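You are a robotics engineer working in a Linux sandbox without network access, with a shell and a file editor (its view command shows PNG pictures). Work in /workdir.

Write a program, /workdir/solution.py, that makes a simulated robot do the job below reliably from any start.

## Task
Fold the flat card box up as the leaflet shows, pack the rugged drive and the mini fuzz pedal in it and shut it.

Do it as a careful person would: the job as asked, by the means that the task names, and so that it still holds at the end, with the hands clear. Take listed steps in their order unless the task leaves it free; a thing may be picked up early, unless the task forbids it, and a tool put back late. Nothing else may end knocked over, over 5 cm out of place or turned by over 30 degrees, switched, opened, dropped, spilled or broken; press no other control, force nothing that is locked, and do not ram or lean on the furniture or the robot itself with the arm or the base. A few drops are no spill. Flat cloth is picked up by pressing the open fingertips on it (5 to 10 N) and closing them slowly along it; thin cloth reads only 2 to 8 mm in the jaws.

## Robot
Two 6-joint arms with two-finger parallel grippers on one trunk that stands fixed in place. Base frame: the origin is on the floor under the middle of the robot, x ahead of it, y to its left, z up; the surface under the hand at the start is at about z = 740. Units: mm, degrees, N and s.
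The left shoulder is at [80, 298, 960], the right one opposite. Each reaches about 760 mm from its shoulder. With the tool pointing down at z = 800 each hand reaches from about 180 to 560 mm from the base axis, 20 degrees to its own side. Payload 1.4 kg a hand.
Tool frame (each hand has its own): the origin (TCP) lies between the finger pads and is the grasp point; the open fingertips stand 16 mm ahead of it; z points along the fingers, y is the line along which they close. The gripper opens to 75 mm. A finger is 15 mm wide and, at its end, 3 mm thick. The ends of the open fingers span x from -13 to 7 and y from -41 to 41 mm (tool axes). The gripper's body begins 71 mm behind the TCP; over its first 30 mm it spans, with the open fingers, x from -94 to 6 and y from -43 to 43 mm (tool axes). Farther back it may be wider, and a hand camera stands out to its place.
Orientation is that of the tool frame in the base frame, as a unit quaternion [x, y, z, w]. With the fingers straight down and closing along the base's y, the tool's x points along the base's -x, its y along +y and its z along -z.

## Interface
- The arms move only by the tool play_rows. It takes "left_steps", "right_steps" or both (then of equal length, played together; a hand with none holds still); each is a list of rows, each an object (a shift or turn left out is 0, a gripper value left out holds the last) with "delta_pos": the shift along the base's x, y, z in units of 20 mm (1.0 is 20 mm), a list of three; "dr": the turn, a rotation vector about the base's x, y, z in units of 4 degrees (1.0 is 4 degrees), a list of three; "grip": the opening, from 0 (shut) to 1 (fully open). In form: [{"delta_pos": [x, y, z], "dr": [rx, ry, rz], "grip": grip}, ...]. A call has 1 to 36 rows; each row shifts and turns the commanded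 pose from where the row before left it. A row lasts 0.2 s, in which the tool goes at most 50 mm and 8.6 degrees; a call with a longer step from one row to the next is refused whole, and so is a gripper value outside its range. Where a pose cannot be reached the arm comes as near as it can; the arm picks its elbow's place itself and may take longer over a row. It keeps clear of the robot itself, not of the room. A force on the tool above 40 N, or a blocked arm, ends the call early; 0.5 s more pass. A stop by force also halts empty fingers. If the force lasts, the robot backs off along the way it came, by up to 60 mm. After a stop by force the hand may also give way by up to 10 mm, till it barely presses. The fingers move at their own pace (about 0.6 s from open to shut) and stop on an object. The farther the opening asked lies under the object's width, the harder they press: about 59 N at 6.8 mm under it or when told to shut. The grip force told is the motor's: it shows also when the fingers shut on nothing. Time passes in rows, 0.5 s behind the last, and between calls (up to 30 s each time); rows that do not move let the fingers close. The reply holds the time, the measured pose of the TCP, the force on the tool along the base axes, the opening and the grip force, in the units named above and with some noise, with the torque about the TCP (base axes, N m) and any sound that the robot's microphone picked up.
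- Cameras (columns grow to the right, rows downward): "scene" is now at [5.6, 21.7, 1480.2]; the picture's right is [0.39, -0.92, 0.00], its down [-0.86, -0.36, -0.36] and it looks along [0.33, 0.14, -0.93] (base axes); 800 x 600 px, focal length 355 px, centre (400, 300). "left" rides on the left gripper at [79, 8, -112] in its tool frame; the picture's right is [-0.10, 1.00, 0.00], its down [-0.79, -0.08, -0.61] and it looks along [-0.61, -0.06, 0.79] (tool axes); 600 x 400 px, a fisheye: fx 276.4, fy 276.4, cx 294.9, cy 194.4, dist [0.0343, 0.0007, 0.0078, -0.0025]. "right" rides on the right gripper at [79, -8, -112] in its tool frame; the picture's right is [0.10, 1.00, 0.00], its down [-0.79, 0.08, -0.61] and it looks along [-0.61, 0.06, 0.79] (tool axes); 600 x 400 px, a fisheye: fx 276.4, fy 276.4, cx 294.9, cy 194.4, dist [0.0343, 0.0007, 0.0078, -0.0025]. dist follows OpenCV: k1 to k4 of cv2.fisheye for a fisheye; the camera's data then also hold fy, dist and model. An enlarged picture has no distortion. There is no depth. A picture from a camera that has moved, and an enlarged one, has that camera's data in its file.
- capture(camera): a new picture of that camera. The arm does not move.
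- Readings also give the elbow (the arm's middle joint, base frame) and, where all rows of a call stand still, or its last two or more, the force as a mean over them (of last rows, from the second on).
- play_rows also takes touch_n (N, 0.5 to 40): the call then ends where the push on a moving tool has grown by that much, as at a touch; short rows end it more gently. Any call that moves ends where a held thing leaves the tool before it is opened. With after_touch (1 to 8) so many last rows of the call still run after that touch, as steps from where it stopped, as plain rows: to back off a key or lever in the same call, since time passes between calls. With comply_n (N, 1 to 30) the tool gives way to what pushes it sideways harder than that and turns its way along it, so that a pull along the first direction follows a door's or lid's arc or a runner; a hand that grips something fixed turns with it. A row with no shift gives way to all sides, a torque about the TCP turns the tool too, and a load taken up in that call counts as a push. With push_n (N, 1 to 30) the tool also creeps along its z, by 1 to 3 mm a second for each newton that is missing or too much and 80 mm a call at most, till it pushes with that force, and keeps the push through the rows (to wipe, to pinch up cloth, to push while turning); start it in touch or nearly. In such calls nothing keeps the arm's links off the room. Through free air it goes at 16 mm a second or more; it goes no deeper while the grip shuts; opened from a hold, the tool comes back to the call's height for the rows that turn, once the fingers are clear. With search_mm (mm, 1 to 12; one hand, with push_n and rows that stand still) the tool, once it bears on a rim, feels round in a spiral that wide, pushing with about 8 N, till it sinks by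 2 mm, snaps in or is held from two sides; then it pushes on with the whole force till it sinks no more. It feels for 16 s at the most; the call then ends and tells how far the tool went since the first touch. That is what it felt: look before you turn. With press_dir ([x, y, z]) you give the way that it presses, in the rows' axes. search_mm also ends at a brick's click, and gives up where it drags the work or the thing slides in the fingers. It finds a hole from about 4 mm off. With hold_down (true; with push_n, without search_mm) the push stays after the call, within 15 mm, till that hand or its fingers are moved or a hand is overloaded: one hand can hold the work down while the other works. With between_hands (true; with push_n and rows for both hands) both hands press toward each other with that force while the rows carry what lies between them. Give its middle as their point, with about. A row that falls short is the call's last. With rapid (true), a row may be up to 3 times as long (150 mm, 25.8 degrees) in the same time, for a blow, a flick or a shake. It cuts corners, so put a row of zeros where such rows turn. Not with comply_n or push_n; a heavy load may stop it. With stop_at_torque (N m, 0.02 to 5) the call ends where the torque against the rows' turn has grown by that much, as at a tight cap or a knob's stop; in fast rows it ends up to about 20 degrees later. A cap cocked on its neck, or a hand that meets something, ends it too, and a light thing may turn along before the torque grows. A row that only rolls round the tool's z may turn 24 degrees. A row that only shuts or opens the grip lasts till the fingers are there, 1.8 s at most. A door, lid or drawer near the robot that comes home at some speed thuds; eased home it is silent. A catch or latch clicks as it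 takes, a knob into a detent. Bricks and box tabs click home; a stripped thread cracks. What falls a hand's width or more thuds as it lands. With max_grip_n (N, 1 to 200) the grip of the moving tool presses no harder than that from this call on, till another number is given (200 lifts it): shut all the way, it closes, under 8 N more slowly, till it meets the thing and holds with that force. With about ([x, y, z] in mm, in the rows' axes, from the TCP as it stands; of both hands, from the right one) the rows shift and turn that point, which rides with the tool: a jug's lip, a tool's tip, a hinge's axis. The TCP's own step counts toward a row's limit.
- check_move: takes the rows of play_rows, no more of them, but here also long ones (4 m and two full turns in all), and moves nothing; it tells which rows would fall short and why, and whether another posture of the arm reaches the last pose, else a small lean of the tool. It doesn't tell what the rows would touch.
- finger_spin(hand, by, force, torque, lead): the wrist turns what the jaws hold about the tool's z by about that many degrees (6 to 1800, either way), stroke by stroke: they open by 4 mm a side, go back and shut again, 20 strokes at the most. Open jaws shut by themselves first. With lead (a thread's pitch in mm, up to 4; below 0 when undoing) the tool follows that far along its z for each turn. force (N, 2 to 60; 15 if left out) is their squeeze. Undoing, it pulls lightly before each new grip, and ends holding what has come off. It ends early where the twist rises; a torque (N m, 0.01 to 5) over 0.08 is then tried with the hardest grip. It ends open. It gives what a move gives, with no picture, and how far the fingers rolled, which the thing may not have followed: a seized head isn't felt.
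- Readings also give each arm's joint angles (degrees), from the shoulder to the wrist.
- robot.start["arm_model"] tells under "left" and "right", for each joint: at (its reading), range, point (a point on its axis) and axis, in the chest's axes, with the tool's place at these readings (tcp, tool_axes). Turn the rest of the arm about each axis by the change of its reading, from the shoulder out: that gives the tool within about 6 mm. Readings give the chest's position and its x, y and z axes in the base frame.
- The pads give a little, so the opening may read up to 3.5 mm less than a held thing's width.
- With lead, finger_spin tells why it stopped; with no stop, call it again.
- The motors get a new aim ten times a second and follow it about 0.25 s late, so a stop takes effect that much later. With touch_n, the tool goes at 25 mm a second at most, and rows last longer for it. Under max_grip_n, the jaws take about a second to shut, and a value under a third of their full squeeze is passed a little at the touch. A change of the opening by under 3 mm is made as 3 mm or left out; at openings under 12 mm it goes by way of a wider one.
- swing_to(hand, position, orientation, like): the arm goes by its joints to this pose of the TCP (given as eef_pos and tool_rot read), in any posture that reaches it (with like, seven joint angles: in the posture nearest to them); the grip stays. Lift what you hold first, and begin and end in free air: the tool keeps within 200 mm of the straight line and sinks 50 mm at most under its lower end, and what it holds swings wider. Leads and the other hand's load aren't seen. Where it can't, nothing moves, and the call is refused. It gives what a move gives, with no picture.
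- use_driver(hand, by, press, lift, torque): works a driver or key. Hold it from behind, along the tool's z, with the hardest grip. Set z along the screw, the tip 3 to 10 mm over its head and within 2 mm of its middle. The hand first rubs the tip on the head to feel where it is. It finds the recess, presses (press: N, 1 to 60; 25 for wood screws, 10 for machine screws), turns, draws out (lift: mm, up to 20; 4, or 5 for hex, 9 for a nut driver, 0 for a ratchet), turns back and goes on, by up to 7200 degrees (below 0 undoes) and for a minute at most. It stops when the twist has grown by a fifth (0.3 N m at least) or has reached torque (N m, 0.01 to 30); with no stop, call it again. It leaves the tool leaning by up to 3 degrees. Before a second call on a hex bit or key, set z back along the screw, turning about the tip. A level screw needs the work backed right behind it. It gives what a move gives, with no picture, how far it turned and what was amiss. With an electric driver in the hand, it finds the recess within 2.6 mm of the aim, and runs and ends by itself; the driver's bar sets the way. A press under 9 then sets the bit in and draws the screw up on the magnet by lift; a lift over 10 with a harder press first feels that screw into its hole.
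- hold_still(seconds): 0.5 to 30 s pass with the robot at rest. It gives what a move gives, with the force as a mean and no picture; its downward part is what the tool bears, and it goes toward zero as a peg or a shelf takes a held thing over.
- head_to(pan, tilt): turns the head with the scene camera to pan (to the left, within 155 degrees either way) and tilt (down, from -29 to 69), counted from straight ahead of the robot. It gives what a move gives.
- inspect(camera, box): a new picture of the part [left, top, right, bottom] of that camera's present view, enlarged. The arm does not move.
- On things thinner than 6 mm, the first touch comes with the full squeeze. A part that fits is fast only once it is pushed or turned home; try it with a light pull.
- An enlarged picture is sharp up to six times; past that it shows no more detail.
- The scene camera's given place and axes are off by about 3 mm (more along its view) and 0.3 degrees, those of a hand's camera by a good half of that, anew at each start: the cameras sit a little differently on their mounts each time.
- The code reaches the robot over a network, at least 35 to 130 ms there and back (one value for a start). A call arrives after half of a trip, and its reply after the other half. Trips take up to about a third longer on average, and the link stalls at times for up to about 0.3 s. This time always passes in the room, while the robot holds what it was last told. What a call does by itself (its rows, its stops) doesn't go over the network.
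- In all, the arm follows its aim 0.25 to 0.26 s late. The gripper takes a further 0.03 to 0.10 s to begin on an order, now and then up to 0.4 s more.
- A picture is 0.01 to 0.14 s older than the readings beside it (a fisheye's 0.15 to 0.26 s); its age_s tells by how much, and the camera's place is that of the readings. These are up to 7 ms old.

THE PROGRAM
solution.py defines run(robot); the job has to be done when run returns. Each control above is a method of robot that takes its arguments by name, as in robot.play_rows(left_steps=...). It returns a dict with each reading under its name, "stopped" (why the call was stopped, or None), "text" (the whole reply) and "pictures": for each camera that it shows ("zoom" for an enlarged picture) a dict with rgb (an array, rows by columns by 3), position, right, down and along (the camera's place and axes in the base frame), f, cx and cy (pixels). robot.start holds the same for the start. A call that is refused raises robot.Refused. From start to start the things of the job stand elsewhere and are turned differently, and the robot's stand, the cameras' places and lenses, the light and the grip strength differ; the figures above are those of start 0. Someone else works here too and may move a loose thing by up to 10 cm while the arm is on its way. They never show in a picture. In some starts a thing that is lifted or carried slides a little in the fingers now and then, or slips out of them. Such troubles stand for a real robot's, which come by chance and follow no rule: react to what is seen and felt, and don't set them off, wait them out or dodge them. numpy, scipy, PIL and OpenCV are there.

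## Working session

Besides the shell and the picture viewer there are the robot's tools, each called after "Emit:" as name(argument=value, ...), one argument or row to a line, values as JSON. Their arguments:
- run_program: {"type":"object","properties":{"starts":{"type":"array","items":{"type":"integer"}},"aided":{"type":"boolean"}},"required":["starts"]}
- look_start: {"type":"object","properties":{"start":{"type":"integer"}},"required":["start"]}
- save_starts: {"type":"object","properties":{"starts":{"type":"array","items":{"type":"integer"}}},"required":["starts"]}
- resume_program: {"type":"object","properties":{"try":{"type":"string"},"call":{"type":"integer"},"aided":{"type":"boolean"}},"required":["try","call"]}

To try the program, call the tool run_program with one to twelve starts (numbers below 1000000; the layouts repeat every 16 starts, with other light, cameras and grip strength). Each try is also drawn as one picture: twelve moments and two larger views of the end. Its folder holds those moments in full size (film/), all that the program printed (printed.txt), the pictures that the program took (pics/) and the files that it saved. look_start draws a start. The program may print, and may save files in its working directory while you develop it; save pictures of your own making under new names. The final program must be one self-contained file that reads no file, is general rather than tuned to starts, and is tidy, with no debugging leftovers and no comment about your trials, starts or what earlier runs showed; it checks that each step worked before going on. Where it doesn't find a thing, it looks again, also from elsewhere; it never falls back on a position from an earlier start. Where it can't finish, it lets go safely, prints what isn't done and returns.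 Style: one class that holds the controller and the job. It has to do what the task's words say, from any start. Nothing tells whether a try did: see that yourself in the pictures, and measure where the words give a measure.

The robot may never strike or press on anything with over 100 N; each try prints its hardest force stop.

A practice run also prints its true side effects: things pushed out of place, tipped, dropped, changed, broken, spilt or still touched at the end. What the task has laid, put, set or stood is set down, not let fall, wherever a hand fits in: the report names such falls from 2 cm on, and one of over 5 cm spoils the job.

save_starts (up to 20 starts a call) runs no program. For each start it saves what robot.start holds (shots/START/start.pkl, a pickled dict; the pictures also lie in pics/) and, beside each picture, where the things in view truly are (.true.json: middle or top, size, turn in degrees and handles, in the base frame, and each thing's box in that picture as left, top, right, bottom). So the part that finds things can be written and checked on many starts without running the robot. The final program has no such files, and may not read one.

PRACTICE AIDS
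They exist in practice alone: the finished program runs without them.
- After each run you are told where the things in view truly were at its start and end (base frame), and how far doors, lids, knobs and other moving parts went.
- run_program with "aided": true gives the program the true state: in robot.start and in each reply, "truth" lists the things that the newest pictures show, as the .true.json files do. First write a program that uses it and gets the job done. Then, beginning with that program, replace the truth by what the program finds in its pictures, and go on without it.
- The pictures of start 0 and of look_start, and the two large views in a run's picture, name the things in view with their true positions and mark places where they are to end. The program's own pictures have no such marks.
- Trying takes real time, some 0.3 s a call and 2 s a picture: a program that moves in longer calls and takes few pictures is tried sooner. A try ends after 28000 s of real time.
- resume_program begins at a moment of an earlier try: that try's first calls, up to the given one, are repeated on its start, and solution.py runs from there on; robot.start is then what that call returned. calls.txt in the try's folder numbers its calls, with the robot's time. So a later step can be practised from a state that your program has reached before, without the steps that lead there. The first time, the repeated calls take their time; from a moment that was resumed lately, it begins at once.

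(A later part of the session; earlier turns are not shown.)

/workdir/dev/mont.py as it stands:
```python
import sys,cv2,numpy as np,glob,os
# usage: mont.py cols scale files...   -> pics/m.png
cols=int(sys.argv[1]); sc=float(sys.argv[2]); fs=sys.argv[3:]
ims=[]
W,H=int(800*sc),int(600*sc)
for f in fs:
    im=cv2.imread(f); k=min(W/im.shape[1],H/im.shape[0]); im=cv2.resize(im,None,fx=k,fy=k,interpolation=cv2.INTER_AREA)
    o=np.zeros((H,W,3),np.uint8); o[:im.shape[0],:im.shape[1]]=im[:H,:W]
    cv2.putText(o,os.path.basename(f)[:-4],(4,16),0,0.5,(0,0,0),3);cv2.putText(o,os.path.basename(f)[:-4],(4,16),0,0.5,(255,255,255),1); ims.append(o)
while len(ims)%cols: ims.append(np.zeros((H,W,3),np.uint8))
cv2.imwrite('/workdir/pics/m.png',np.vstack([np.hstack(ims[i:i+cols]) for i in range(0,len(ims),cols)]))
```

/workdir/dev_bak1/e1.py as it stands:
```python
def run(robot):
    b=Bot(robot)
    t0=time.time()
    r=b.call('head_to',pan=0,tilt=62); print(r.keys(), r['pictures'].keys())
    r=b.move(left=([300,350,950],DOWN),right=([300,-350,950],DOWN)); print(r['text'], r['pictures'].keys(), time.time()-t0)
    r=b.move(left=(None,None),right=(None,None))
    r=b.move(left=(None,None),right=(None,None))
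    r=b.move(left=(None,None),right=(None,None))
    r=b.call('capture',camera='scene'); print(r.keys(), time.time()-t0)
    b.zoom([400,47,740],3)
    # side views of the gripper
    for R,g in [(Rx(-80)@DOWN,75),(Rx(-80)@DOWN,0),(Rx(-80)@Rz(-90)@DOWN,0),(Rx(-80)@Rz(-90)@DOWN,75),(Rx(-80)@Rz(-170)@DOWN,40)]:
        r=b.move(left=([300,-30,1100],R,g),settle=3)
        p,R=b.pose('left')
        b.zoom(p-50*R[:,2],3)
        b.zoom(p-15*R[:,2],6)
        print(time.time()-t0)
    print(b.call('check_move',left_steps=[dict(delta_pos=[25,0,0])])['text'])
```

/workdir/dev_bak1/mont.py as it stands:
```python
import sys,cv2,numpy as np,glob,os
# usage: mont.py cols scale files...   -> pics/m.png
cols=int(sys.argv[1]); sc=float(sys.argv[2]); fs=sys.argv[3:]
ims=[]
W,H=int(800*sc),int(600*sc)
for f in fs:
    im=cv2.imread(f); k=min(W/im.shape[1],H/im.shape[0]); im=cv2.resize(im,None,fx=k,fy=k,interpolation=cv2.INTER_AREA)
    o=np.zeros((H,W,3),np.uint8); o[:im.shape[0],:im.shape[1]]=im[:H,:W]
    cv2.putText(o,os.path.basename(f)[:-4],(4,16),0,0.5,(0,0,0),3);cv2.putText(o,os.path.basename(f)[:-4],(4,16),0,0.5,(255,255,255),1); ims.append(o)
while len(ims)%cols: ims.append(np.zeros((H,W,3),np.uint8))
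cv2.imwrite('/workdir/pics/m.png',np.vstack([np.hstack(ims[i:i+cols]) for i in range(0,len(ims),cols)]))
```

```bash
cd /workdir; ls runs/128_start45/pics | tail -60 | tr '\n' ' '; cat dev/c_ctrl.py
```

```text
317_zoom.json 317_zoom.png 330_zoom.json 330_zoom.png 358_zoom.json 358_zoom.png 383_zoom.json 383_zoom.png 391_zoom.json 391_zoom.png 408_zoom.json 408_zoom.png 409_zoom.json 409_zoom.png 474_zoom.json 474_zoom.png 480_zoom.json 480_zoom.png 495_zoom.json 495_zoom.png 502_zoom.json 502_zoom.png 503_scene.json 503_scene.png 504_zoom.json 504_zoom.png 507_right.json 507_right.png 525_zoom.json 525_zoom.png 526_scene.json 526_scene.png 527_zoom.json 527_zoom.png 528_scene.json 528_scene.png 529_zoom.json 529_zoom.png 532_right.json 532_right.png 547_zoom.json 547_zoom.png 548_scene.json 548_scene.png 549_zoom.json 549_zoom.png 574_zoom.json 574_zoom.png 599_zoom.json 599_zoom.png 624_zoom.json 624_zoom.png 625_zoom.json 625_zoom.png 626_zoom.json 626_zoom.png 627_zoom.json 627_zoom.png 628_zoom.json 628_zoom.png 
class BoxPacker:
    def __init__(self, robot):
        self.robot = robot
        self.now = robot.start
        self.clicks = 0
        self.aim = {hand: self.read_pose(hand) for hand in HANDS}
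        self.opening = {hand: 75.0 for hand in HANDS}
        self.push = {hand: np.zeros(3) for hand in HANDS}
        self.planned, self.commanded, self.sent = {}, {}, {}
        self.way = {hand: np.zeros(6) for hand in HANDS}
        self.drag = {hand: np.ones(6) for hand in HANDS}
        self.doubt = {hand: np.diag([0.3] * 3 + [0.01] * 3 + [0.1**2] * 6) for hand in HANDS}
        self.eased = {hand: True for hand in HANDS}
        self.errors = {hand: np.zeros(15) for hand in HANDS}
        self.sightings = {hand: [] for hand in HANDS}
        self.scene_shift = np.zeros(3)
        self.overview = self.box = self.bench = self.room = self.edge = None
        self.items = {}
        self.folds = {name: 0.0 for name in PANELS if name != 'floor'}

    # ---- readings

    def call(self, name, **arguments):
        reply = getattr(self.robot, name)(**arguments)
        if 'left_eef_pos' in reply:
            self.now = reply
        self.clicks += reply['text'].count('click')
        return reply

    def read_pose(self, hand):
        return np.array(self.now[hand + '_eef_pos']), Rotation.from_quat(self.now[hand + '_tool_rot']).as_matrix()

    def joints(self, hand):
        told = np.delete(self.now[hand + '_joint angles'], 2)
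        fine = inverse(hand, *self.read_pose(hand))
        return fine if np.all(abs(fine - told) < 1) else told

    def true_tcp(self, hand, q, way, errors):
        tcp, axes = forward(hand, q + errors[:6] - BACKLASH * way)
        return tcp + errors[6:9], axes

    def tip(self, hand):
        """Where the point between the fingertips truly is, and the tool's axes."""
        tcp, axes = self.true_tcp(hand, self.joints(hand), self.way[hand], self.errors[hand])
        return tcp + axes @ TCP_TO_TIP, axes

    def joints_for(self, hand, tip, axes):
        errors = self.errors[hand]
        return inverse(hand, tip - axes @ TCP_TO_TIP - errors[6:9], axes) - errors[:6]

    def reaches(self, hand, tip, axes, margin=3):
        q = self.joints_for(hand, tip, axes)
        return bool(np.all(q > JOINT_LOW + margin) and np.all(q < JOINT_HIGH - margin) and q[2] > 22 + 2 * margin
                    and body_gap(tip, axes) > 2 * margin)

    def clears_robot(self, hand, points):
        """Ask whether the open hand keeps clear of the robot through these waypoints, with some mm to spare."""
        poses = [self.aim[hand]] + [forward(hand, self.joints_for(hand, point['at'] - [7, 0, 0], point['axes']))
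                                    for point in points]
        rows = [dict(delta_pos=((at - last) / 20).tolist(), dr=(turn_of(axes @ old.T) / 4).tolist(), grip=1)
                for (last, old), (at, axes) in zip(poses, poses[1:])]
        return 'fall short' not in self.call('check_move', **{hand + '_steps': rows})['text']

    def bearing(self, hand, at):
        return atand(at[1] - SIGN[hand] * 300, at[0] - 60)

    def stretch(self, hand, at):
        return np.hypot(at[1] - SIGN[hand] * 300, at[0] - 60)

    def leaning(self, hand, points, least=0):
        """The tool leaning along the arm just enough to reach all these points."""
        bearing = self.bearing(hand, np.mean(points, 0))
        for tilt in range(least, 51, 5):
            axes = lean(tilt, bearing, bearing)
            if all(self.reaches(hand, point, axes, 7) for point in points):
                return axes
        return None

    def stretched(self, hand, at, axes):
        """The tool's axes, leant a little along the arm if the point is otherwise just too far."""
        for tilt in range(9):
            leant = turn(rz(self.bearing(hand, at)) @ [0, -tilt, 0]) @ axes
            if self.joints_for(hand, at, leant)[2] > JOINT_LOW[2] + 4:
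                return leant
        return axes

    # ---- motion

    def lead(self, hand, q, way, push):
        """How far each joint's command must lie ahead of it to overcome its friction and to give the push."""
        ahead = friction(q) * self.drag[hand] * way
        if push.any():
            ahead += np.degrees(np.degrees(jacobian(hand, q).T @ push) / 1000 / STIFFNESS)
        return ahead

    def learn(self, hand, wanted, way):
        """Kalman update of the commanded pose and the joints' friction from where a free move ended."""
        q = self.joints(hand)
        tcp, axes = forward(hand, q)
        ahead = [forward(hand, q + step) for step in 0.01 * np.eye(6)]
        rates = np.array([np.r_[at - tcp, turn_of(turned @ axes.T)] for at, turned in ahead]).T / 0.01
        slid = abs(way) == 1
        model = np.c_[np.linalg.inv(rates), -np.diag(friction(q) * way)][slid]
        noise = np.diag(np.array([0.12, 0.2, 0.25, 0.3, 0.2, 0.2])[slid]**2)
        gain = self.doubt[hand] @ model.T @ np.linalg.inv(model @ self.doubt[hand] @ model.T + noise)
        change = gain @ np.clip(q - wanted, -2.5, 2.5)[slid]
        self.doubt[hand] -= gain @ model @ self.doubt[hand]
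        self.aim[hand] = self.aim[hand][0] + change[:3], turn(change[3:6]) @ self.aim[hand][1]
        self.drag[hand] += change[6:]

    def move(self, speed=40, spin=25, free=False, by_joints=False, squeeze=200, **paths):
        """Take the hands through their waypoints together; speed and spin are in mm and degrees a second.

        A waypoint holds any of: at (fingertip), axes, gap (opening, mm) and push (force, N)."""
        paths = {hand: path if isinstance(path, list) else [path] for hand, path in paths.items()}
        state, track = {}, {hand: [] for hand in paths}
        for hand in paths:
            at, axes = self.planned[hand][:2] if self.push[hand].any() else self.tip(hand)
            state[hand] = dict(at=at, axes=axes, gap=self.opening[hand], push=self.push[hand])
        for k in range(max(map(len, paths.values()))):
            goals = {hand: {**state[hand], **(path[k] if k < len(path) else {})} for hand, path in paths.items()}
            seconds = 0
            for hand, goal in goals.items():
                goal['axes'] = self.stretched(hand, goal['at'], goal['axes'])
                seconds = max(seconds, np.linalg.norm(goal['at'] - state[hand]['at']) / speed, goal.pop('seconds', 0),
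                              np.linalg.norm(turn_of(goal['axes'] @ state[hand]['axes'].T)) / spin,
                              abs(goal['gap'] - state[hand]['gap']) / 100,
                              np.linalg.norm(goal['push'] - state[hand]['push']) / 25)
            count = max(1, int(np.ceil(seconds / 0.2 - 0.2)))
            for hand, goal in goals.items():
                old = state[hand]
                swing = turn_of(goal['axes'] @ old['axes'].T)
                ends = [self.joints_for(hand, end['at'], end['axes']) for end in (old, goal)]
                for part in np.arange(1, count + 1) / count:
                    at, gap, push = (old[key] + part * (goal[key] - old[key]) for key in ('at', 'gap', 'push'))
                    q = (ends[0] + part * (ends[1] - ends[0]) if by_joints
                         else self.joints_for(hand, at, turn(part * swing) @ old['axes']))
                    if not (np.all(q > JOINT_LOW - 2) and np.all(q < JOINT_HIGH + 2)):
                        raise RuntimeError(f'the {hand} hand does not reach {np.round(at)} {q}')
                    track[hand].append((q, gap, push))
            state = goals
        for steps in track.values():
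            steps += steps[-1:] * (2 if speed > 80 else 1 if free else 0)
        try:
            self.play(track, free, squeeze)
        except RuntimeError:
            self.push = {hand: np.zeros(3) for hand in HANDS}
            raise
        for hand, goal in state.items():
            self.planned[hand] = goal['at'], goal['axes'], track[hand][-1][0]
            if len({gap for _, gap, _ in track[hand][-3:]}) == 1:
                self.await_fingers(hand)

    def await_fingers(self, hand):
        """Wait while the fingers are neither at their opening nor pressing on anything."""
        for _ in range(4):
            if abs(self.width(hand) - self.opening[hand]) > 4 and self.now[hand + '_finger_force'] < 1:
                self.note('AWAIT', hand, self.width(hand), self.opening[hand])
                self.call('hold_still', seconds=0.5)

    def play(self, track, free, squeeze):
        """Send joint tracks as rows, each joint led by its friction. An idle arm is eased into its friction."""
        commands, ends = {}, {}
        count = max(map(len, track.values()))
        for hand in HANDS:
            q = self.joints(hand)
            if hand in track:
                slack, way = self.way[hand], np.zeros(6)
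                last = q - BACKLASH * slack
                if self.push[hand].any():
                    last, way = self.planned[hand][2], slack * (not self.eased[hand])
                commands[hand] = []
                for q, gap, push in track[hand]:
                    way, slack = (np.clip(old + (q - last) / 0.08, -1, 1) for old in (way, slack))
                    last, motor = q, q + BACKLASH * slack
                    commands[hand].append((motor + self.lead(hand, q, way, push), gap))
                ends[hand] = motor, way
                self.way[hand], self.push[hand], self.eased[hand] = slack, push, False
            elif not self.eased[hand]:
                commands[hand] = [(q + self.lead(hand, q, np.zeros(6), self.push[hand]), self.opening[hand])] * count
                self.eased[hand] = True
        self.commanded.update({hand: commands[hand][-1] for hand in commands})
        if self.send(commands, squeeze, 0 if free else 2) and free:
            for hand in ends:
                self.learn(hand, *ends[hand])

    def rows_for(self, commands):
        """The rows that take the commanded poses through these joint angles, and which command each row serves."""
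        rows, served = {hand: [] for hand in commands}, []
        for k, together in enumerate(zip(*commands.values())):
            steps = {}
            for hand, (q, gap) in zip(commands, together):
                tcp, axes = forward(hand, np.clip(q, JOINT_LOW + 0.5, JOINT_HIGH - 0.5))
                while body_gap(tcp + axes @ TCP_TO_TIP, axes, max(gap, self.opening[hand])) < 5:
                    tcp[0] += 1
                steps[hand] = tcp - self.aim[hand][0], turn_of(axes @ self.aim[hand][1].T), gap
                self.aim[hand] = tcp, axes
            parts = 1 + int(max(max(np.linalg.norm(shift) / 49, np.linalg.norm(swing) / 8.5)
                                for shift, swing, _ in steps.values()))
            for hand, (shift, swing, gap) in steps.items():
                row = dict(delta_pos=(shift / parts / 20).tolist(), dr=(swing / parts / 4).tolist())
                if gap != self.sent.get(hand):
                    row['grip'] = float(np.clip(gap / 75, 0, 1))
                    self.opening[hand] = self.sent[hand] = gap
                rows[hand] += [row] * parts
            served += [k] * parts
        return rows, served

    def send(self, commands, squeeze, jolts):
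        """Play joint commands, going on after so many stops by force; tells whether all went as commanded."""
        rows, served = self.rows_for(commands)
        whole = True
        for first in range(0, len(served), 36):
            reply = self.call('play_rows', max_grip_n=squeeze,
                              **{hand + '_steps': rows[hand][first:first + 36] for hand in rows})
            if reply['stopped']:
                for hand in HANDS:
                    self.aim[hand], self.eased[hand] = self.read_pose(hand), False
                    self.doubt[hand] += np.diag([30.0] * 3 + [1.0] * 3 + [0] * 6)
                self.sent = {}
                # Card that gives way in the jaws also counts as a lost thing; callers check their grip themselves.
                jolts -= 'left the tool' not in reply['stopped']
                if jolts < 0:
                    raise RuntimeError(reply['stopped'])
                row = re.search(r'row (\d+)', reply['stopped'])
                done = served[min(first + (int(row[1]) if row else 36), len(served)) - 1]
                rest = {hand: commands.get(hand, [self.commanded[hand]] * (served[-1] + 1))[done:] for hand in HANDS}
                self.send({hand: [(q, steps[0][1]) for q in np.linspace(self.joints(hand), steps[0][0], 5)[1:-1]] + steps
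                           for hand, steps in rest.items()}, squeeze, jolts)
                return False
            for hand in rows:
                self.doubt[hand] += np.diag([0.15] * 3 + [0.001] * 3 + [0] * 6)
                if hand + ' hand out of reach' in reply['text']:
                    self.anchor(hand)
                    whole = False
        return whole

    def anchor(self, hand):
        """After rows that fell short the commanded pose is unknown: command the present one outright."""
        tcp, axes = self.aim[hand] = self.read_pose(hand)
        self.eased[hand], self.sent = False, {}
        try:
            self.call('swing_to', hand=hand, position=tcp.tolist(), like=list(self.now[hand + '_joint angles']),
                      orientation=Rotation.from_matrix(axes).as_quat().tolist())
        except self.robot.Refused:
            self.doubt[hand] += np.diag([100.0] * 3 + [9.0] * 3 + [0] * 6)

    def go(self, hand, at, axes, gap=None, speed=60, spin=30, by_joints=False, within=None, push=None):
        """Move through free air; with within, correct until the fingertip is that near."""
        point = dict(at=np.asarray(at, float), axes=axes, gap=self.opening[hand] if gap is None else gap,
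                     push=np.zeros(3))
        self.move(speed, spin, True, by_joints, **{hand: dict(point)})
        for _ in range(3 if within else 0):
            if np.linalg.norm(self.tip(hand)[0] - at) < within:
                break
            self.move(speed, spin, True, **{hand: dict(point, seconds=0.4)})

    def follow(self, hand, points, within=3.5, most=6, speed=20):
        """Go through waypoints against a load, pushing up to most N harder where the fingertip stays behind."""
        extra = 0
        for point in points:
            way = point.pop('way', point['push'])
            way = way / np.linalg.norm(way)
            for _ in range(4):
                self.move(speed, **{hand: dict(point, push=point['push'] + extra * way)})
                lack = (point['at'] + FLEX * self.push[hand] - self.tip(hand)[0]) @ way
                extra = np.clip(extra + np.clip(0.2 * lack, -1.5, 1.5), 0.5 - point['push'] @ way, most)
                if lack < within:
                    break

    def travel(self, **spots):
        self.move(150, 40, True, True, **spots)

    def rise(self, hand, height=85):
        """Take the push off and go straight up, drawing in as far as the arm's reach needs."""
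        at, axes = self.tip(hand)
        above = np.r_[at[:2], max(at[2], TABLE + height)]
        for _ in range(20):
            if not self.joints_for(hand, above, axes)[2] > 24:
                above -= rz(self.bearing(hand, at)) @ [5, 0, 0]
        self.move(80, 25, **{hand: [dict(at=at, axes=axes, push=0 * UP), dict(at=above)]})

    def width(self, hand):
        return self.now[hand + '_gripper_width']

    def park(self, *hands):
        self.move(200, 40, True, True, **{hand: dict(at=PARKED[hand], axes=DOWN) for hand in hands})

    def let_go(self, hand):
        """Open the jaws, and draw them off a panel that they held."""
        at, axes = self.tip(hand)
        path = [dict(gap=min(self.width(hand) + 35, 75)), dict(seconds=0.4)]
        if self.width(hand) < 12 and self.reaches(hand, at - 45 * axes[:, 2], axes, 0):
            path.append(dict(at=at - 45 * axes[:, 2], push=0 * UP))
        if 1 < self.width(hand) < 70:
            self.move(**{hand: path})

    def withdraw(self):
        """Let go, rise clear and take both hands out of the head's view; a hand that is stopped tries again higher."""
        for height in (110, 150, 190):
            busy = [hand for hand in HANDS if np.linalg.norm(self.tip(hand)[0] - PARKED[hand]) > 60]
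            for hand in sorted(busy, key=lambda name: -self.push[name][2]):
                try:
                    self.let_go(hand)
                    self.rise(hand, height)
                    self.park(hand)
                except (RuntimeError, self.robot.Refused) as trouble:
                    print(f'withdrawing the {hand} hand: {trouble}')

    # ---- the box's frame

    def on_box(self, x, y, z=0.0):
        return placed(self.box, [x, y, z])

    def in_box(self, point):
        return unplaced(self.box, point)

    def fingertip(self, hand, finger):
        at, axes = self.tip(hand)
        return self.in_box(at + finger * self.width(hand) / 2 * axes[:, 1])

    def spot(self, at, axes, gap=0, finger=0, push=(0, 0, 0), **more):
        """A waypoint from the box's frame; finger +1 or -1 puts that one of the open fingers at the point."""
        axes = rz(self.box[2]) @ axes
        return dict(at=self.on_box(*at) - finger * gap / 2 * axes[:, 1], axes=axes, gap=gap,
                    push=rz(self.box[2]) @ push, **more)
```

```bash
cd /workdir; python3 dev/mont.py 3 0.6 runs/128_start45/pics/{409,474,480}_zoom.png; grep -E "^4(1[0-9]|2[0-7]) " runs/128_start45/log.txt | cut -c1-140 | tail -22; for r in runs/128_*; do echo $r; grep -E "CHECK (folding the wings|creasing)" $r/log.txt | sed -E 's/.*(B=.*)/\1/' ; done
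```

```text
411   mv clamp r [ 53.3 -67.3 113.1] err  F [-3.2 -6.1  3.5] w 7.5
412   mv clamp l [ 57.9  82.3 117.1] err [ 0.2 -1.6  0.9] F [10.4  7.1 -2.5] w 31.9
412   mv clamp r [ 52.4 -66.1 113.1] err  F [-3.5 -6.4  4.4] w 7.5
413   mv clamp l [ 55.6  74.7 116.6] err [-1.  -1.7  0.4] F [ 7.9  6.1 -2.2] w 24.4
413   mv clamp r [ 52.4 -66.  112.9] err  F [-3.1 -6.1  4.5] w 7.5
414   mv clamp l [ 56.7  73.3 116.7] err [-1.1  2.9  0.4] F [ 3.6  7.3 -0.1] w 14.2
414   mv clamp r [ 52.2 -66.  112.3] err  F [-3.3 -5.2  4.8] w 7.5
415   mv clamp l [ 57.4  73.  116.9] err [1.4 6.2 0.6] F [9.1 6.8 0.2] w 5.5
415   mv clamp r [ 52.6 -66.5 111.7] err  F [-2.  -2.7  5. ] w 7.5
416   mv fold_wing l [ 57.7  74.  115.9] err  F [-0.1  0.   0.6] w 9.3
417   mv release_wing r [  61.2 -123.   113.5] err [-1.5 -0.5 -3.3] F [ 9.3  3.3 -2.6] w 50.2
418   mv travel r [  49.7 -130.1  232. ] err [-0.3 -0.1  2. ] F [-8.4 -4.5 -3.6] w 41.2
419   mv travel r [ 46.7 -67.9 223.4] err [-0.9  0.9 -1.9] F [9.4 4.3 3.1] w 60.3
420   mv go r [ 53.3 -37.9 180.3] err [ 1.2 -2.9 -1.8] F [0.9 0.4 5.1] w 60.3
421   mv go r [ 52.6 -35.5 179.7] err [ 0.5 -0.5 -2.4] F [9.9 5.5 1. ] w 60.3
422   mv go r [ 52.9 -35.5 180.5] err [ 0.7 -0.5 -1.6] F [ 1.5  1.1 -5.1] w 60.3
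423   mv take_flap r [ 52.8 -35.6 180.7] err [ 0.6 -0.6 -1.5] F [9.1 6.  0.1] w 0.0
424   mv travel r [  -9.  -129.8  198.9] err [ 1.   0.2 -1.1] F [7.8 4.2 0.6] w 0.0
425   mv travel r [-15.8 -31.   82.2] err [-3.8 -1.  -2.8] F [1.4 0.2 3.1] w 0.0
426   mv hold_floor r [-14.3 -31.3  10.6] err [-2.3 -1.3 -1.4] F [0.8 1.9 3.6] w 0.0
427   mv hold_floor r [-18.2 -33.    3.8] err [-6.2 -3.  -0.2] F [-1.7  1.  21.5] w 0.0
427 TROUBLE [('fold', 1674), ('fold_lid_parts', 1437), ('fold_flap', 1376), ('take_flap', 1369), ('check_grip', 1357)] RuntimeError('no grip
runs/128_start38
B=0/47 L=-0/3 fl=0/52 lw=99/99 rw=0/101 box [372.4  72.9   1.9] err [ 1.4  2.9 -0.1] t0
B=0/47 L=-0/3 fl=0/72 lw=99/100 rw=0/99 box [391.   77.9   0.4] err [1.  2.9 0.4] t0
runs/128_start45
B=80/47 L=9/3 fl=-6/4 lw=95/98 rw=0/99 box [384.6  56.6  13.5] err [2.6 5.6 0.5] t0
B=44/47 L=2/3 fl=-5/0 lw=95/95 rw=100/100 box [387.7  72.   -0.5] err [ 2.7  4.  -0.5] t0
runs/128_start46
B=0/47 fl=0/56 lw=100/99 rw=0/96 box [366.   70.2   1.6] err [ 1.   1.2 -0.4] t0
B=0/47 L=-0/3 fl=0/72 lw=100/99 rw=0/99 box [390.9  72.2   0.3] err [0.9 1.2 0.3] t0
runs/128_start47
B=0/47 L=-0/3 lw=94/93 rw=0/103 box [378.7  68.5   1.3] err [-1.3  0.5 -0.7] t0
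B=0/47 lw=94/93 rw=0/103 box [393.1  80.5   1. ] err [-1.9  0.5 -0. ] t0
runs/128_start48
B=0/47 lw=100/99 rw=0/96 box [368.   72.7   1.2] err [-4.  -0.3  0.2] t0
B=0/47 lw=100/99 rw=0/99 box [388.4  74.3   0.9] err [-3.6 -0.7 -0.1] t0
runs/128_start49
B=0/47 L=-0/3 lw=97/95 rw=0/104 box [372.3  63.7   2.1] err [ 1.3 -5.3  0.1] t0
B=0/47 lw=97/96 rw=0/103 box [393.2  75.9   0.9] err [ 1.2 -5.1 -0.1] t0
runs/128_start50
B=0/47 lw=96/95 rw=0/97 box [375.   72.7   1.4] err [-6.   0.7 -0.6] t0
B=0/47 L=-0/3 lw=96/96 rw=0/97 box [393.6  74.2   0.1] err [-5.4  0.2 -0.9] t0
runs/128_start51
B=0/47 lw=100/99 rw=0/96 box [351.2  93.6   1.1] err [-0.8  3.6 -0.9] t0
B=0/47 lw=100/100 rw=0/98 box [371.1  93.5   0.5] err [-1.9  3.5 -0.5] t0
runs/128_start58
B=0/47 fl=0/52 lw=94/95 rw=0/97 box [393.6  70.9   3. ] err [ 0.6 -2.1  0. ] t0
B=0/47 L=-0/3 fl=0/72 lw=94/95 rw=0/99 box [410.3  72.8   0.3] err [ 0.3 -2.2 -0.7] t0
```

View /workdir/pics/m.png

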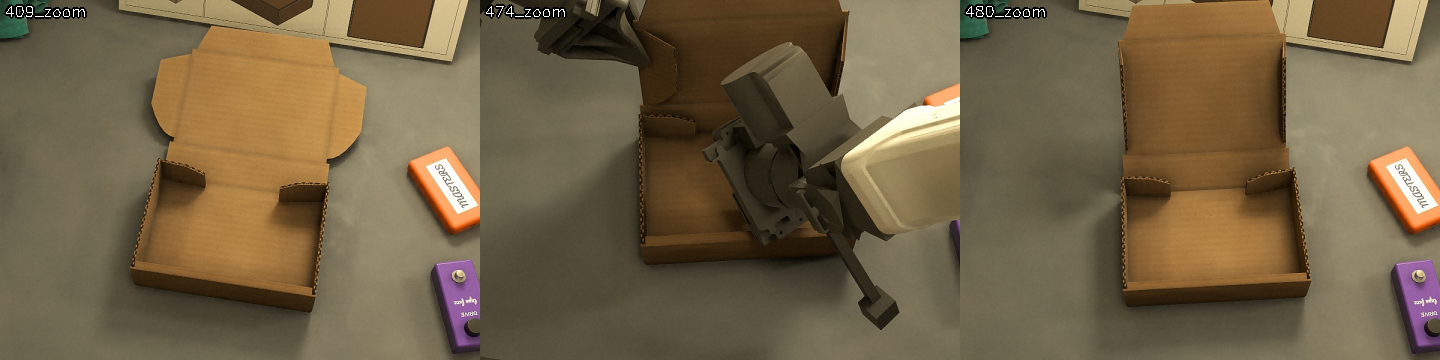

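```bash
cd /workdir; cat dev/c_take.py; cat dev/mk.py dev/e1.py; cat dev/ed.py
```

```text
    # ---- the two items

    def grasp(self, pose, pitch, up=0.0, gap=0):
        """The waypoint for holding an item that lies at this pose."""
        return dict(at=placed(pose, [pitch / 8, 0, 5 + up]), axes=lean(pitch, pose[2], pose[2]), gap=gap)

    def grasp_cost(self, hand, pose, pitch, margin=3):
        """How near the fingers' bulge and the hand's camera come to other things; infinite out of reach."""
        if not all(self.reaches(hand, point['at'], point['axes'], margin) and body_gap(point['at'], point['axes'], 75) > 2 * margin
                   for point in (self.grasp(pose, pitch, up) for up in (0, 62))):
            return np.inf
        camera = ry(-pitch) @ [-79, 0, 128]
        *bulge, behind = sample(self.room, on_map(placed(pose, [*product((35, 65), (-50, 0, 50), [0]), camera])))
        return 4 * max(12 - min(bulge), 0) + max(25 - behind, 0) * np.clip(112 - camera[2], 0, 15) / 10

    def grasps(self, name):
        """The ways to take an item, as cost, hand, pose and pitch, the best first."""
        ways = []
        for hand, flip, pitch in product(HANDS, (0, 180), range(-4, 41, 4)):
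            pose = self.items[name] + [0, 0, flip]
            across = SIGN[hand] * (self.bench[1] - pose[1]) > 0
            cost = self.grasp_cost(hand, pose, pitch) + abs(pitch - 12) + 15 * across
            if cost < 90 and (pose[0] > 320 or self.clears_robot(hand, [self.grasp(pose, pitch, up) for up in (62, 0)])):
                ways.append((cost, hand, pose, pitch))
        return sorted(ways, key=lambda way: way[0])

    def legs(self, poses, pitch, low):
        """The waypoints for carrying an item through these poses: low over open table, else over the things."""
        points, last = [], None
        for start, goal in zip(poses, poses[1:]):
            height = low if sample(self.room, on_map(np.linspace(start, goal, 20)[2:])).min() > 48 else OVER_THINGS
            points += [self.grasp(pose, pitch, height) for pose in (start, goal)[height == last:]]
            last = height
        return points

    def carry(self, name, hand, start, pitch, way, height, floor=0):
        """Take an item along the way's poses and set it down at the last; tells whether it got there."""
        def facing(pose):
            bearing = self.bearing(hand, pose)
            return np.r_[pose[:2], bearing + wrap(pose[2] - bearing)]

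        def held():
            return abs(self.width(hand) - ITEMS[name][1]) < 4 and self.now[hand + '_finger_force'] > 10

        def set_down(pose, level):
            self.go(hand, **self.grasp(pose, pitch, level + 8), speed=40, within=2)
            self.move(20, **{hand: [self.grasp(pose, pitch, level - 1), dict(seconds=0.4),
                                    dict(gap=ITEMS[name][1] + 14), dict(seconds=0.6)]})
            self.rise(hand, 65)
        self.travel(**{hand: self.grasp(start, pitch, 62, 75)})
        seen = self.sight_item(name, self.hand_view(hand), start, 130)
        change = self.items[name] - start
        change[2] = wrap(change[2], 180)
        if not seen or abs(change).max() > 12:
            return False
        start = facing(start + change)
        self.go(hand, **self.grasp(start, pitch, 32, 75), within=3)
        self.move(40, 25, True, **{hand: self.grasp(start, pitch, 0, 75)})
        self.move(**{hand: [self.grasp(start, pitch), dict(seconds=0.6)]})
        if not held():
            return False
        try:
            self.move(100, 35, True, True, **{hand: self.legs([start, *way], pitch, height)})
            if held():
                self.go(hand, **self.grasp(way[-1], pitch, height - 4), within=3)
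        except RuntimeError:
            self.travel(**{hand: self.grasp(start, pitch, OVER_THINGS)})
            set_down(start, 0)
            raise
        if not held():
            return False
        set_down(way[-1], floor)
        self.items[name] = way[-1]
        return True

    def room_for(self, name):
        """How much room an item has at each place of the table."""
        others = covered([self.item_area(other) for other in ITEMS if other != name]
                         + [placed(self.box, corners) for corners in box_solids(self.folds).values()])
        return np.min([self.room, distances(~others), MAP[..., 0] - self.edge + 35], 0)

    def slide(self, name):
        """Slide an item that no hand can grasp to a handier place, with the fingertips on its middle."""
        def cost(goal):
            return (max(self.stretch(hand, goal) - 440, 0) + max(300 - goal[0], 0)
                    + 2 * max(55 - sample(room, on_map(goal[None]))[0], 0))
        at, room = placed(self.items[name], [0, 0, ITEMS[name][2] + 2]), self.room_for(name)
        hand = 'left' if at[1] > 0 else 'right'
        goal = min((at + rz(heading) @ [far, 0, 0] for heading in range(0, 360, 15) for far in (35, 70)), key=cost)
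        axes = self.leaning(hand, [at, at + 50 * UP, goal], 10)
        if axes is None or goal[0] < self.edge + 30:
            raise RuntimeError(f'the {name} is out of reach')
        self.note('slide', at, goal, cost(goal))
        self.travel(**{hand: dict(at=at + 50 * UP, axes=axes, gap=0)})
        self.go(hand, at + 8 * UP, axes, within=4)
        pull = 3.5 * (goal - at) / np.linalg.norm(goal - at) - 6 * UP
        self.move(30, **{hand: [dict(at=at, push=-6 * UP), dict(push=pull), dict(at=goal), dict(push=-2 * UP)]})

    def blank_way(self):
        """The poses through which the blank slides to the bench."""
        change = self.bench - self.box
        return np.linspace(self.box, self.bench, int(max(np.linalg.norm(change[:2]) / 20, abs(change[2]) / 8)) + 2)

    def work_area(self):
        hull = np.concatenate(list(box_solids({}).values()))
        return covered([placed(self.bench, ELBOW_ROOM)] + [placed(pose, hull) for pose in self.blank_way()], 5)

    def in_the_way(self, name):
        return bool((covered([self.item_area(name)]) & self.work_area()).any())

    def free_places(self, name, hand):
        """The places beside the work area where this hand could lay an item, as cost and pose, the best first."""
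        room = np.minimum(self.room_for(name), distances(~self.work_area()) + 6)
        places = []
        for x, y, _ in MAP[::3, ::3][room[::3, ::3] > 50]:
            stretch = self.stretch(hand, (x, y))
            if SIGN[hand] * (y - self.bench[1]) < 0 or not 150 < stretch < 600 or x < 250:
                continue
            way = np.linspace(self.items[name][:2], (x, y), 30)
            blocked = np.mean(sample(self.room, on_map(way)) < 3)
            cost = np.linalg.norm(way[-1] - way[0]) * (0.05 + 0.4 * blocked) + max(stretch - 470, 0) / 4 + max(285 - x, 0)
            for swing in range(-60, 61, 20):
                pose = np.array([x, y, self.bearing(hand, (x, y)) + swing])
                least = sample(room, on_map(placed(pose, [[-25, 0, 0], [25, 0, 0]]))).min()
                if least > 48:
                    places.append((cost + 3 * max(58 - least, 0) + abs(swing) / 10, pose))
        return sorted(places, key=lambda place: place[0])[:150]

    def set_aside(self, name):
        places, least, plan = {hand: self.free_places(name, hand) for hand in HANDS}, np.inf, None
        for cost, hand, start, pitch in self.grasps(name):
            for more, goal in places[hand]:
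                total = cost + more + (self.grasp_cost(hand, goal, pitch, 6) if cost + more < least else 0)
                if total < least:
                    least, plan = total, (hand, start, pitch, [goal])
        self.note('aside', name, least, plan)
        if plan:
            self.carry(name, *plan, 42)
        else:
            self.slide(name)

    def is_packed(self, name):
        return bool((abs(self.in_box(self.item_area(name))[:, :2] - [5, 0]) < [57, 76]).all())

    def pack(self, name):
        goal = np.r_[self.on_box(5, {'drive': 31, 'pedal': -38}[name])[:2], self.box[2]]
        plans = [grasp for grasp in self.grasps(name) if self.grasp_cost(grasp[1], goal, grasp[3]) < np.inf]
        if not plans:
            self.slide(name)
            return
        _, hand, start, pitch = plans[0]
        self.note('pack', name, _, hand, start, pitch)
        beside = np.r_[self.on_box(-15, SIGN[hand] * 150)[:2], self.box[2]]
        if self.carry(name, hand, start, pitch, [beside, goal], 54, CARD):
            self.move(80, **{hand: self.grasp(beside, pitch, 70, 75)})
# mk.py experiment.py [run mark] : builds solution.py; prints the call number to resume from
import sys,pickle,base64,glob,zlib
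src=''.join(open(f).read() for f in sorted(glob.glob('/workdir/dev/[a-z]_*.py')))
st=''
if len(sys.argv)>2:
    n,s=pickle.load(open(glob.glob(f'/workdir/runs/{sys.argv[2]}*')[0]+'/states.pkl','rb'))[sys.argv[3]]; st=base64.b64encode(zlib.compress(s)).decode(); print('resume call',n)
open('/workdir/solution.py','w').write(src+f'\nSTATE={st!r}\nVERBOSE=True\n'+open(sys.argv[1]).read())
# offline dry run: perfect tracking, no pictures
import os,numpy as np
if not os.environ.get('NODRY'):
  os.chdir('/tmp'); G={}; exec(compile(open('/workdir/solution.py').read(),'sol','exec'),G); H=G['HANDS']
  now={h+k:v for h in H for k,v in (('_eef_pos',[300,G['SIGN'][h]*300,1000]),('_tool_rot',[0,1,0,0]),('_gripper_width',2.2),('_finger_force',0),('_ft_force',[0,0,0]),('_wrist_torque',[0,0,0]))}; now.update(t=0,stopped=None,text='')
  class R: start=now
  class Dry(G['Dev']):
    def joints(s,h): return s.planned[h][2] if h in s.planned else np.array([0,10,80,85,90,0.])
    def call(s,*a,**k): return now
    def look(s,*a,**k): pass
    cheat=snap=anchor=sight_item=see_lid=see_sides=find_box=find_item=check_grip=job=look
    def mark(s,n): s.last=n
    def note(s,*a): pass
    def tell(s,*a): return ''
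    def play(s,track,*a):
        import traceback; fr=[f for f in traceback.extract_stack() if f.filename=='sol' and f.name not in('move','travel','follow','go')][-1]; w=(fr.name,fr.lineno)
        c=s.clear(track)
        if (c[0][0]<8 or c[1][0]<-5) and (w,0) not in said: said.add((w,0)); print('DRY clear',c,w)
        for h in track:
            s.push[h],s.opening[h]=track[h][-1][2],track[h][-1][1]
            for q,g,_ in track[h]:
                t,A=s.true_tcp(h,q,0,s.errors[h]); t=t+A@G['TCP_TO_TIP']
                if 'SWEEP' in G: G['SWEEP'].append((fr.name,h,t,A,g))
                if not s.reaches(h,t,A,2) and (w,1) not in said: said.add((w,1)); print('DRY reach',h,w,q.round(),t.round())
        return now
  said=set(); G['VERBOSE']=False
  try: G['experiment'](Dry(R))
  except Exception as e:
    import traceback; print('DRY EXC',[(f.name,f.lineno) for f in traceback.extract_tb(e.__traceback__)][1:],repr(e))
def experiment(d):
    d.job()
def sub(f,*pairs):
    p=f'/workdir/dev/{f}.py'; s=open(p).read()
    for a,b in zip(pairs[::2],pairs[1::2]):
        assert s.count(a)==1,(f,s.count(a),a)
        s=s.replace(a,b)
    open(p,'w').write(s)
def method(f,name,new):
    import re
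    p=f'/workdir/dev/{f}.py'; s=open(p).read()
    a=s.index(f'    def {name}(self'); m=re.search(r'\n    (def |# ----)',s[a+5:]); b=a+5+m.start()+1 if m else len(s)
    open(p,'w').write(s[:a]+(new.strip('\n')+'\n'+('\n' if m else '') if new else '')+s[b:])
```

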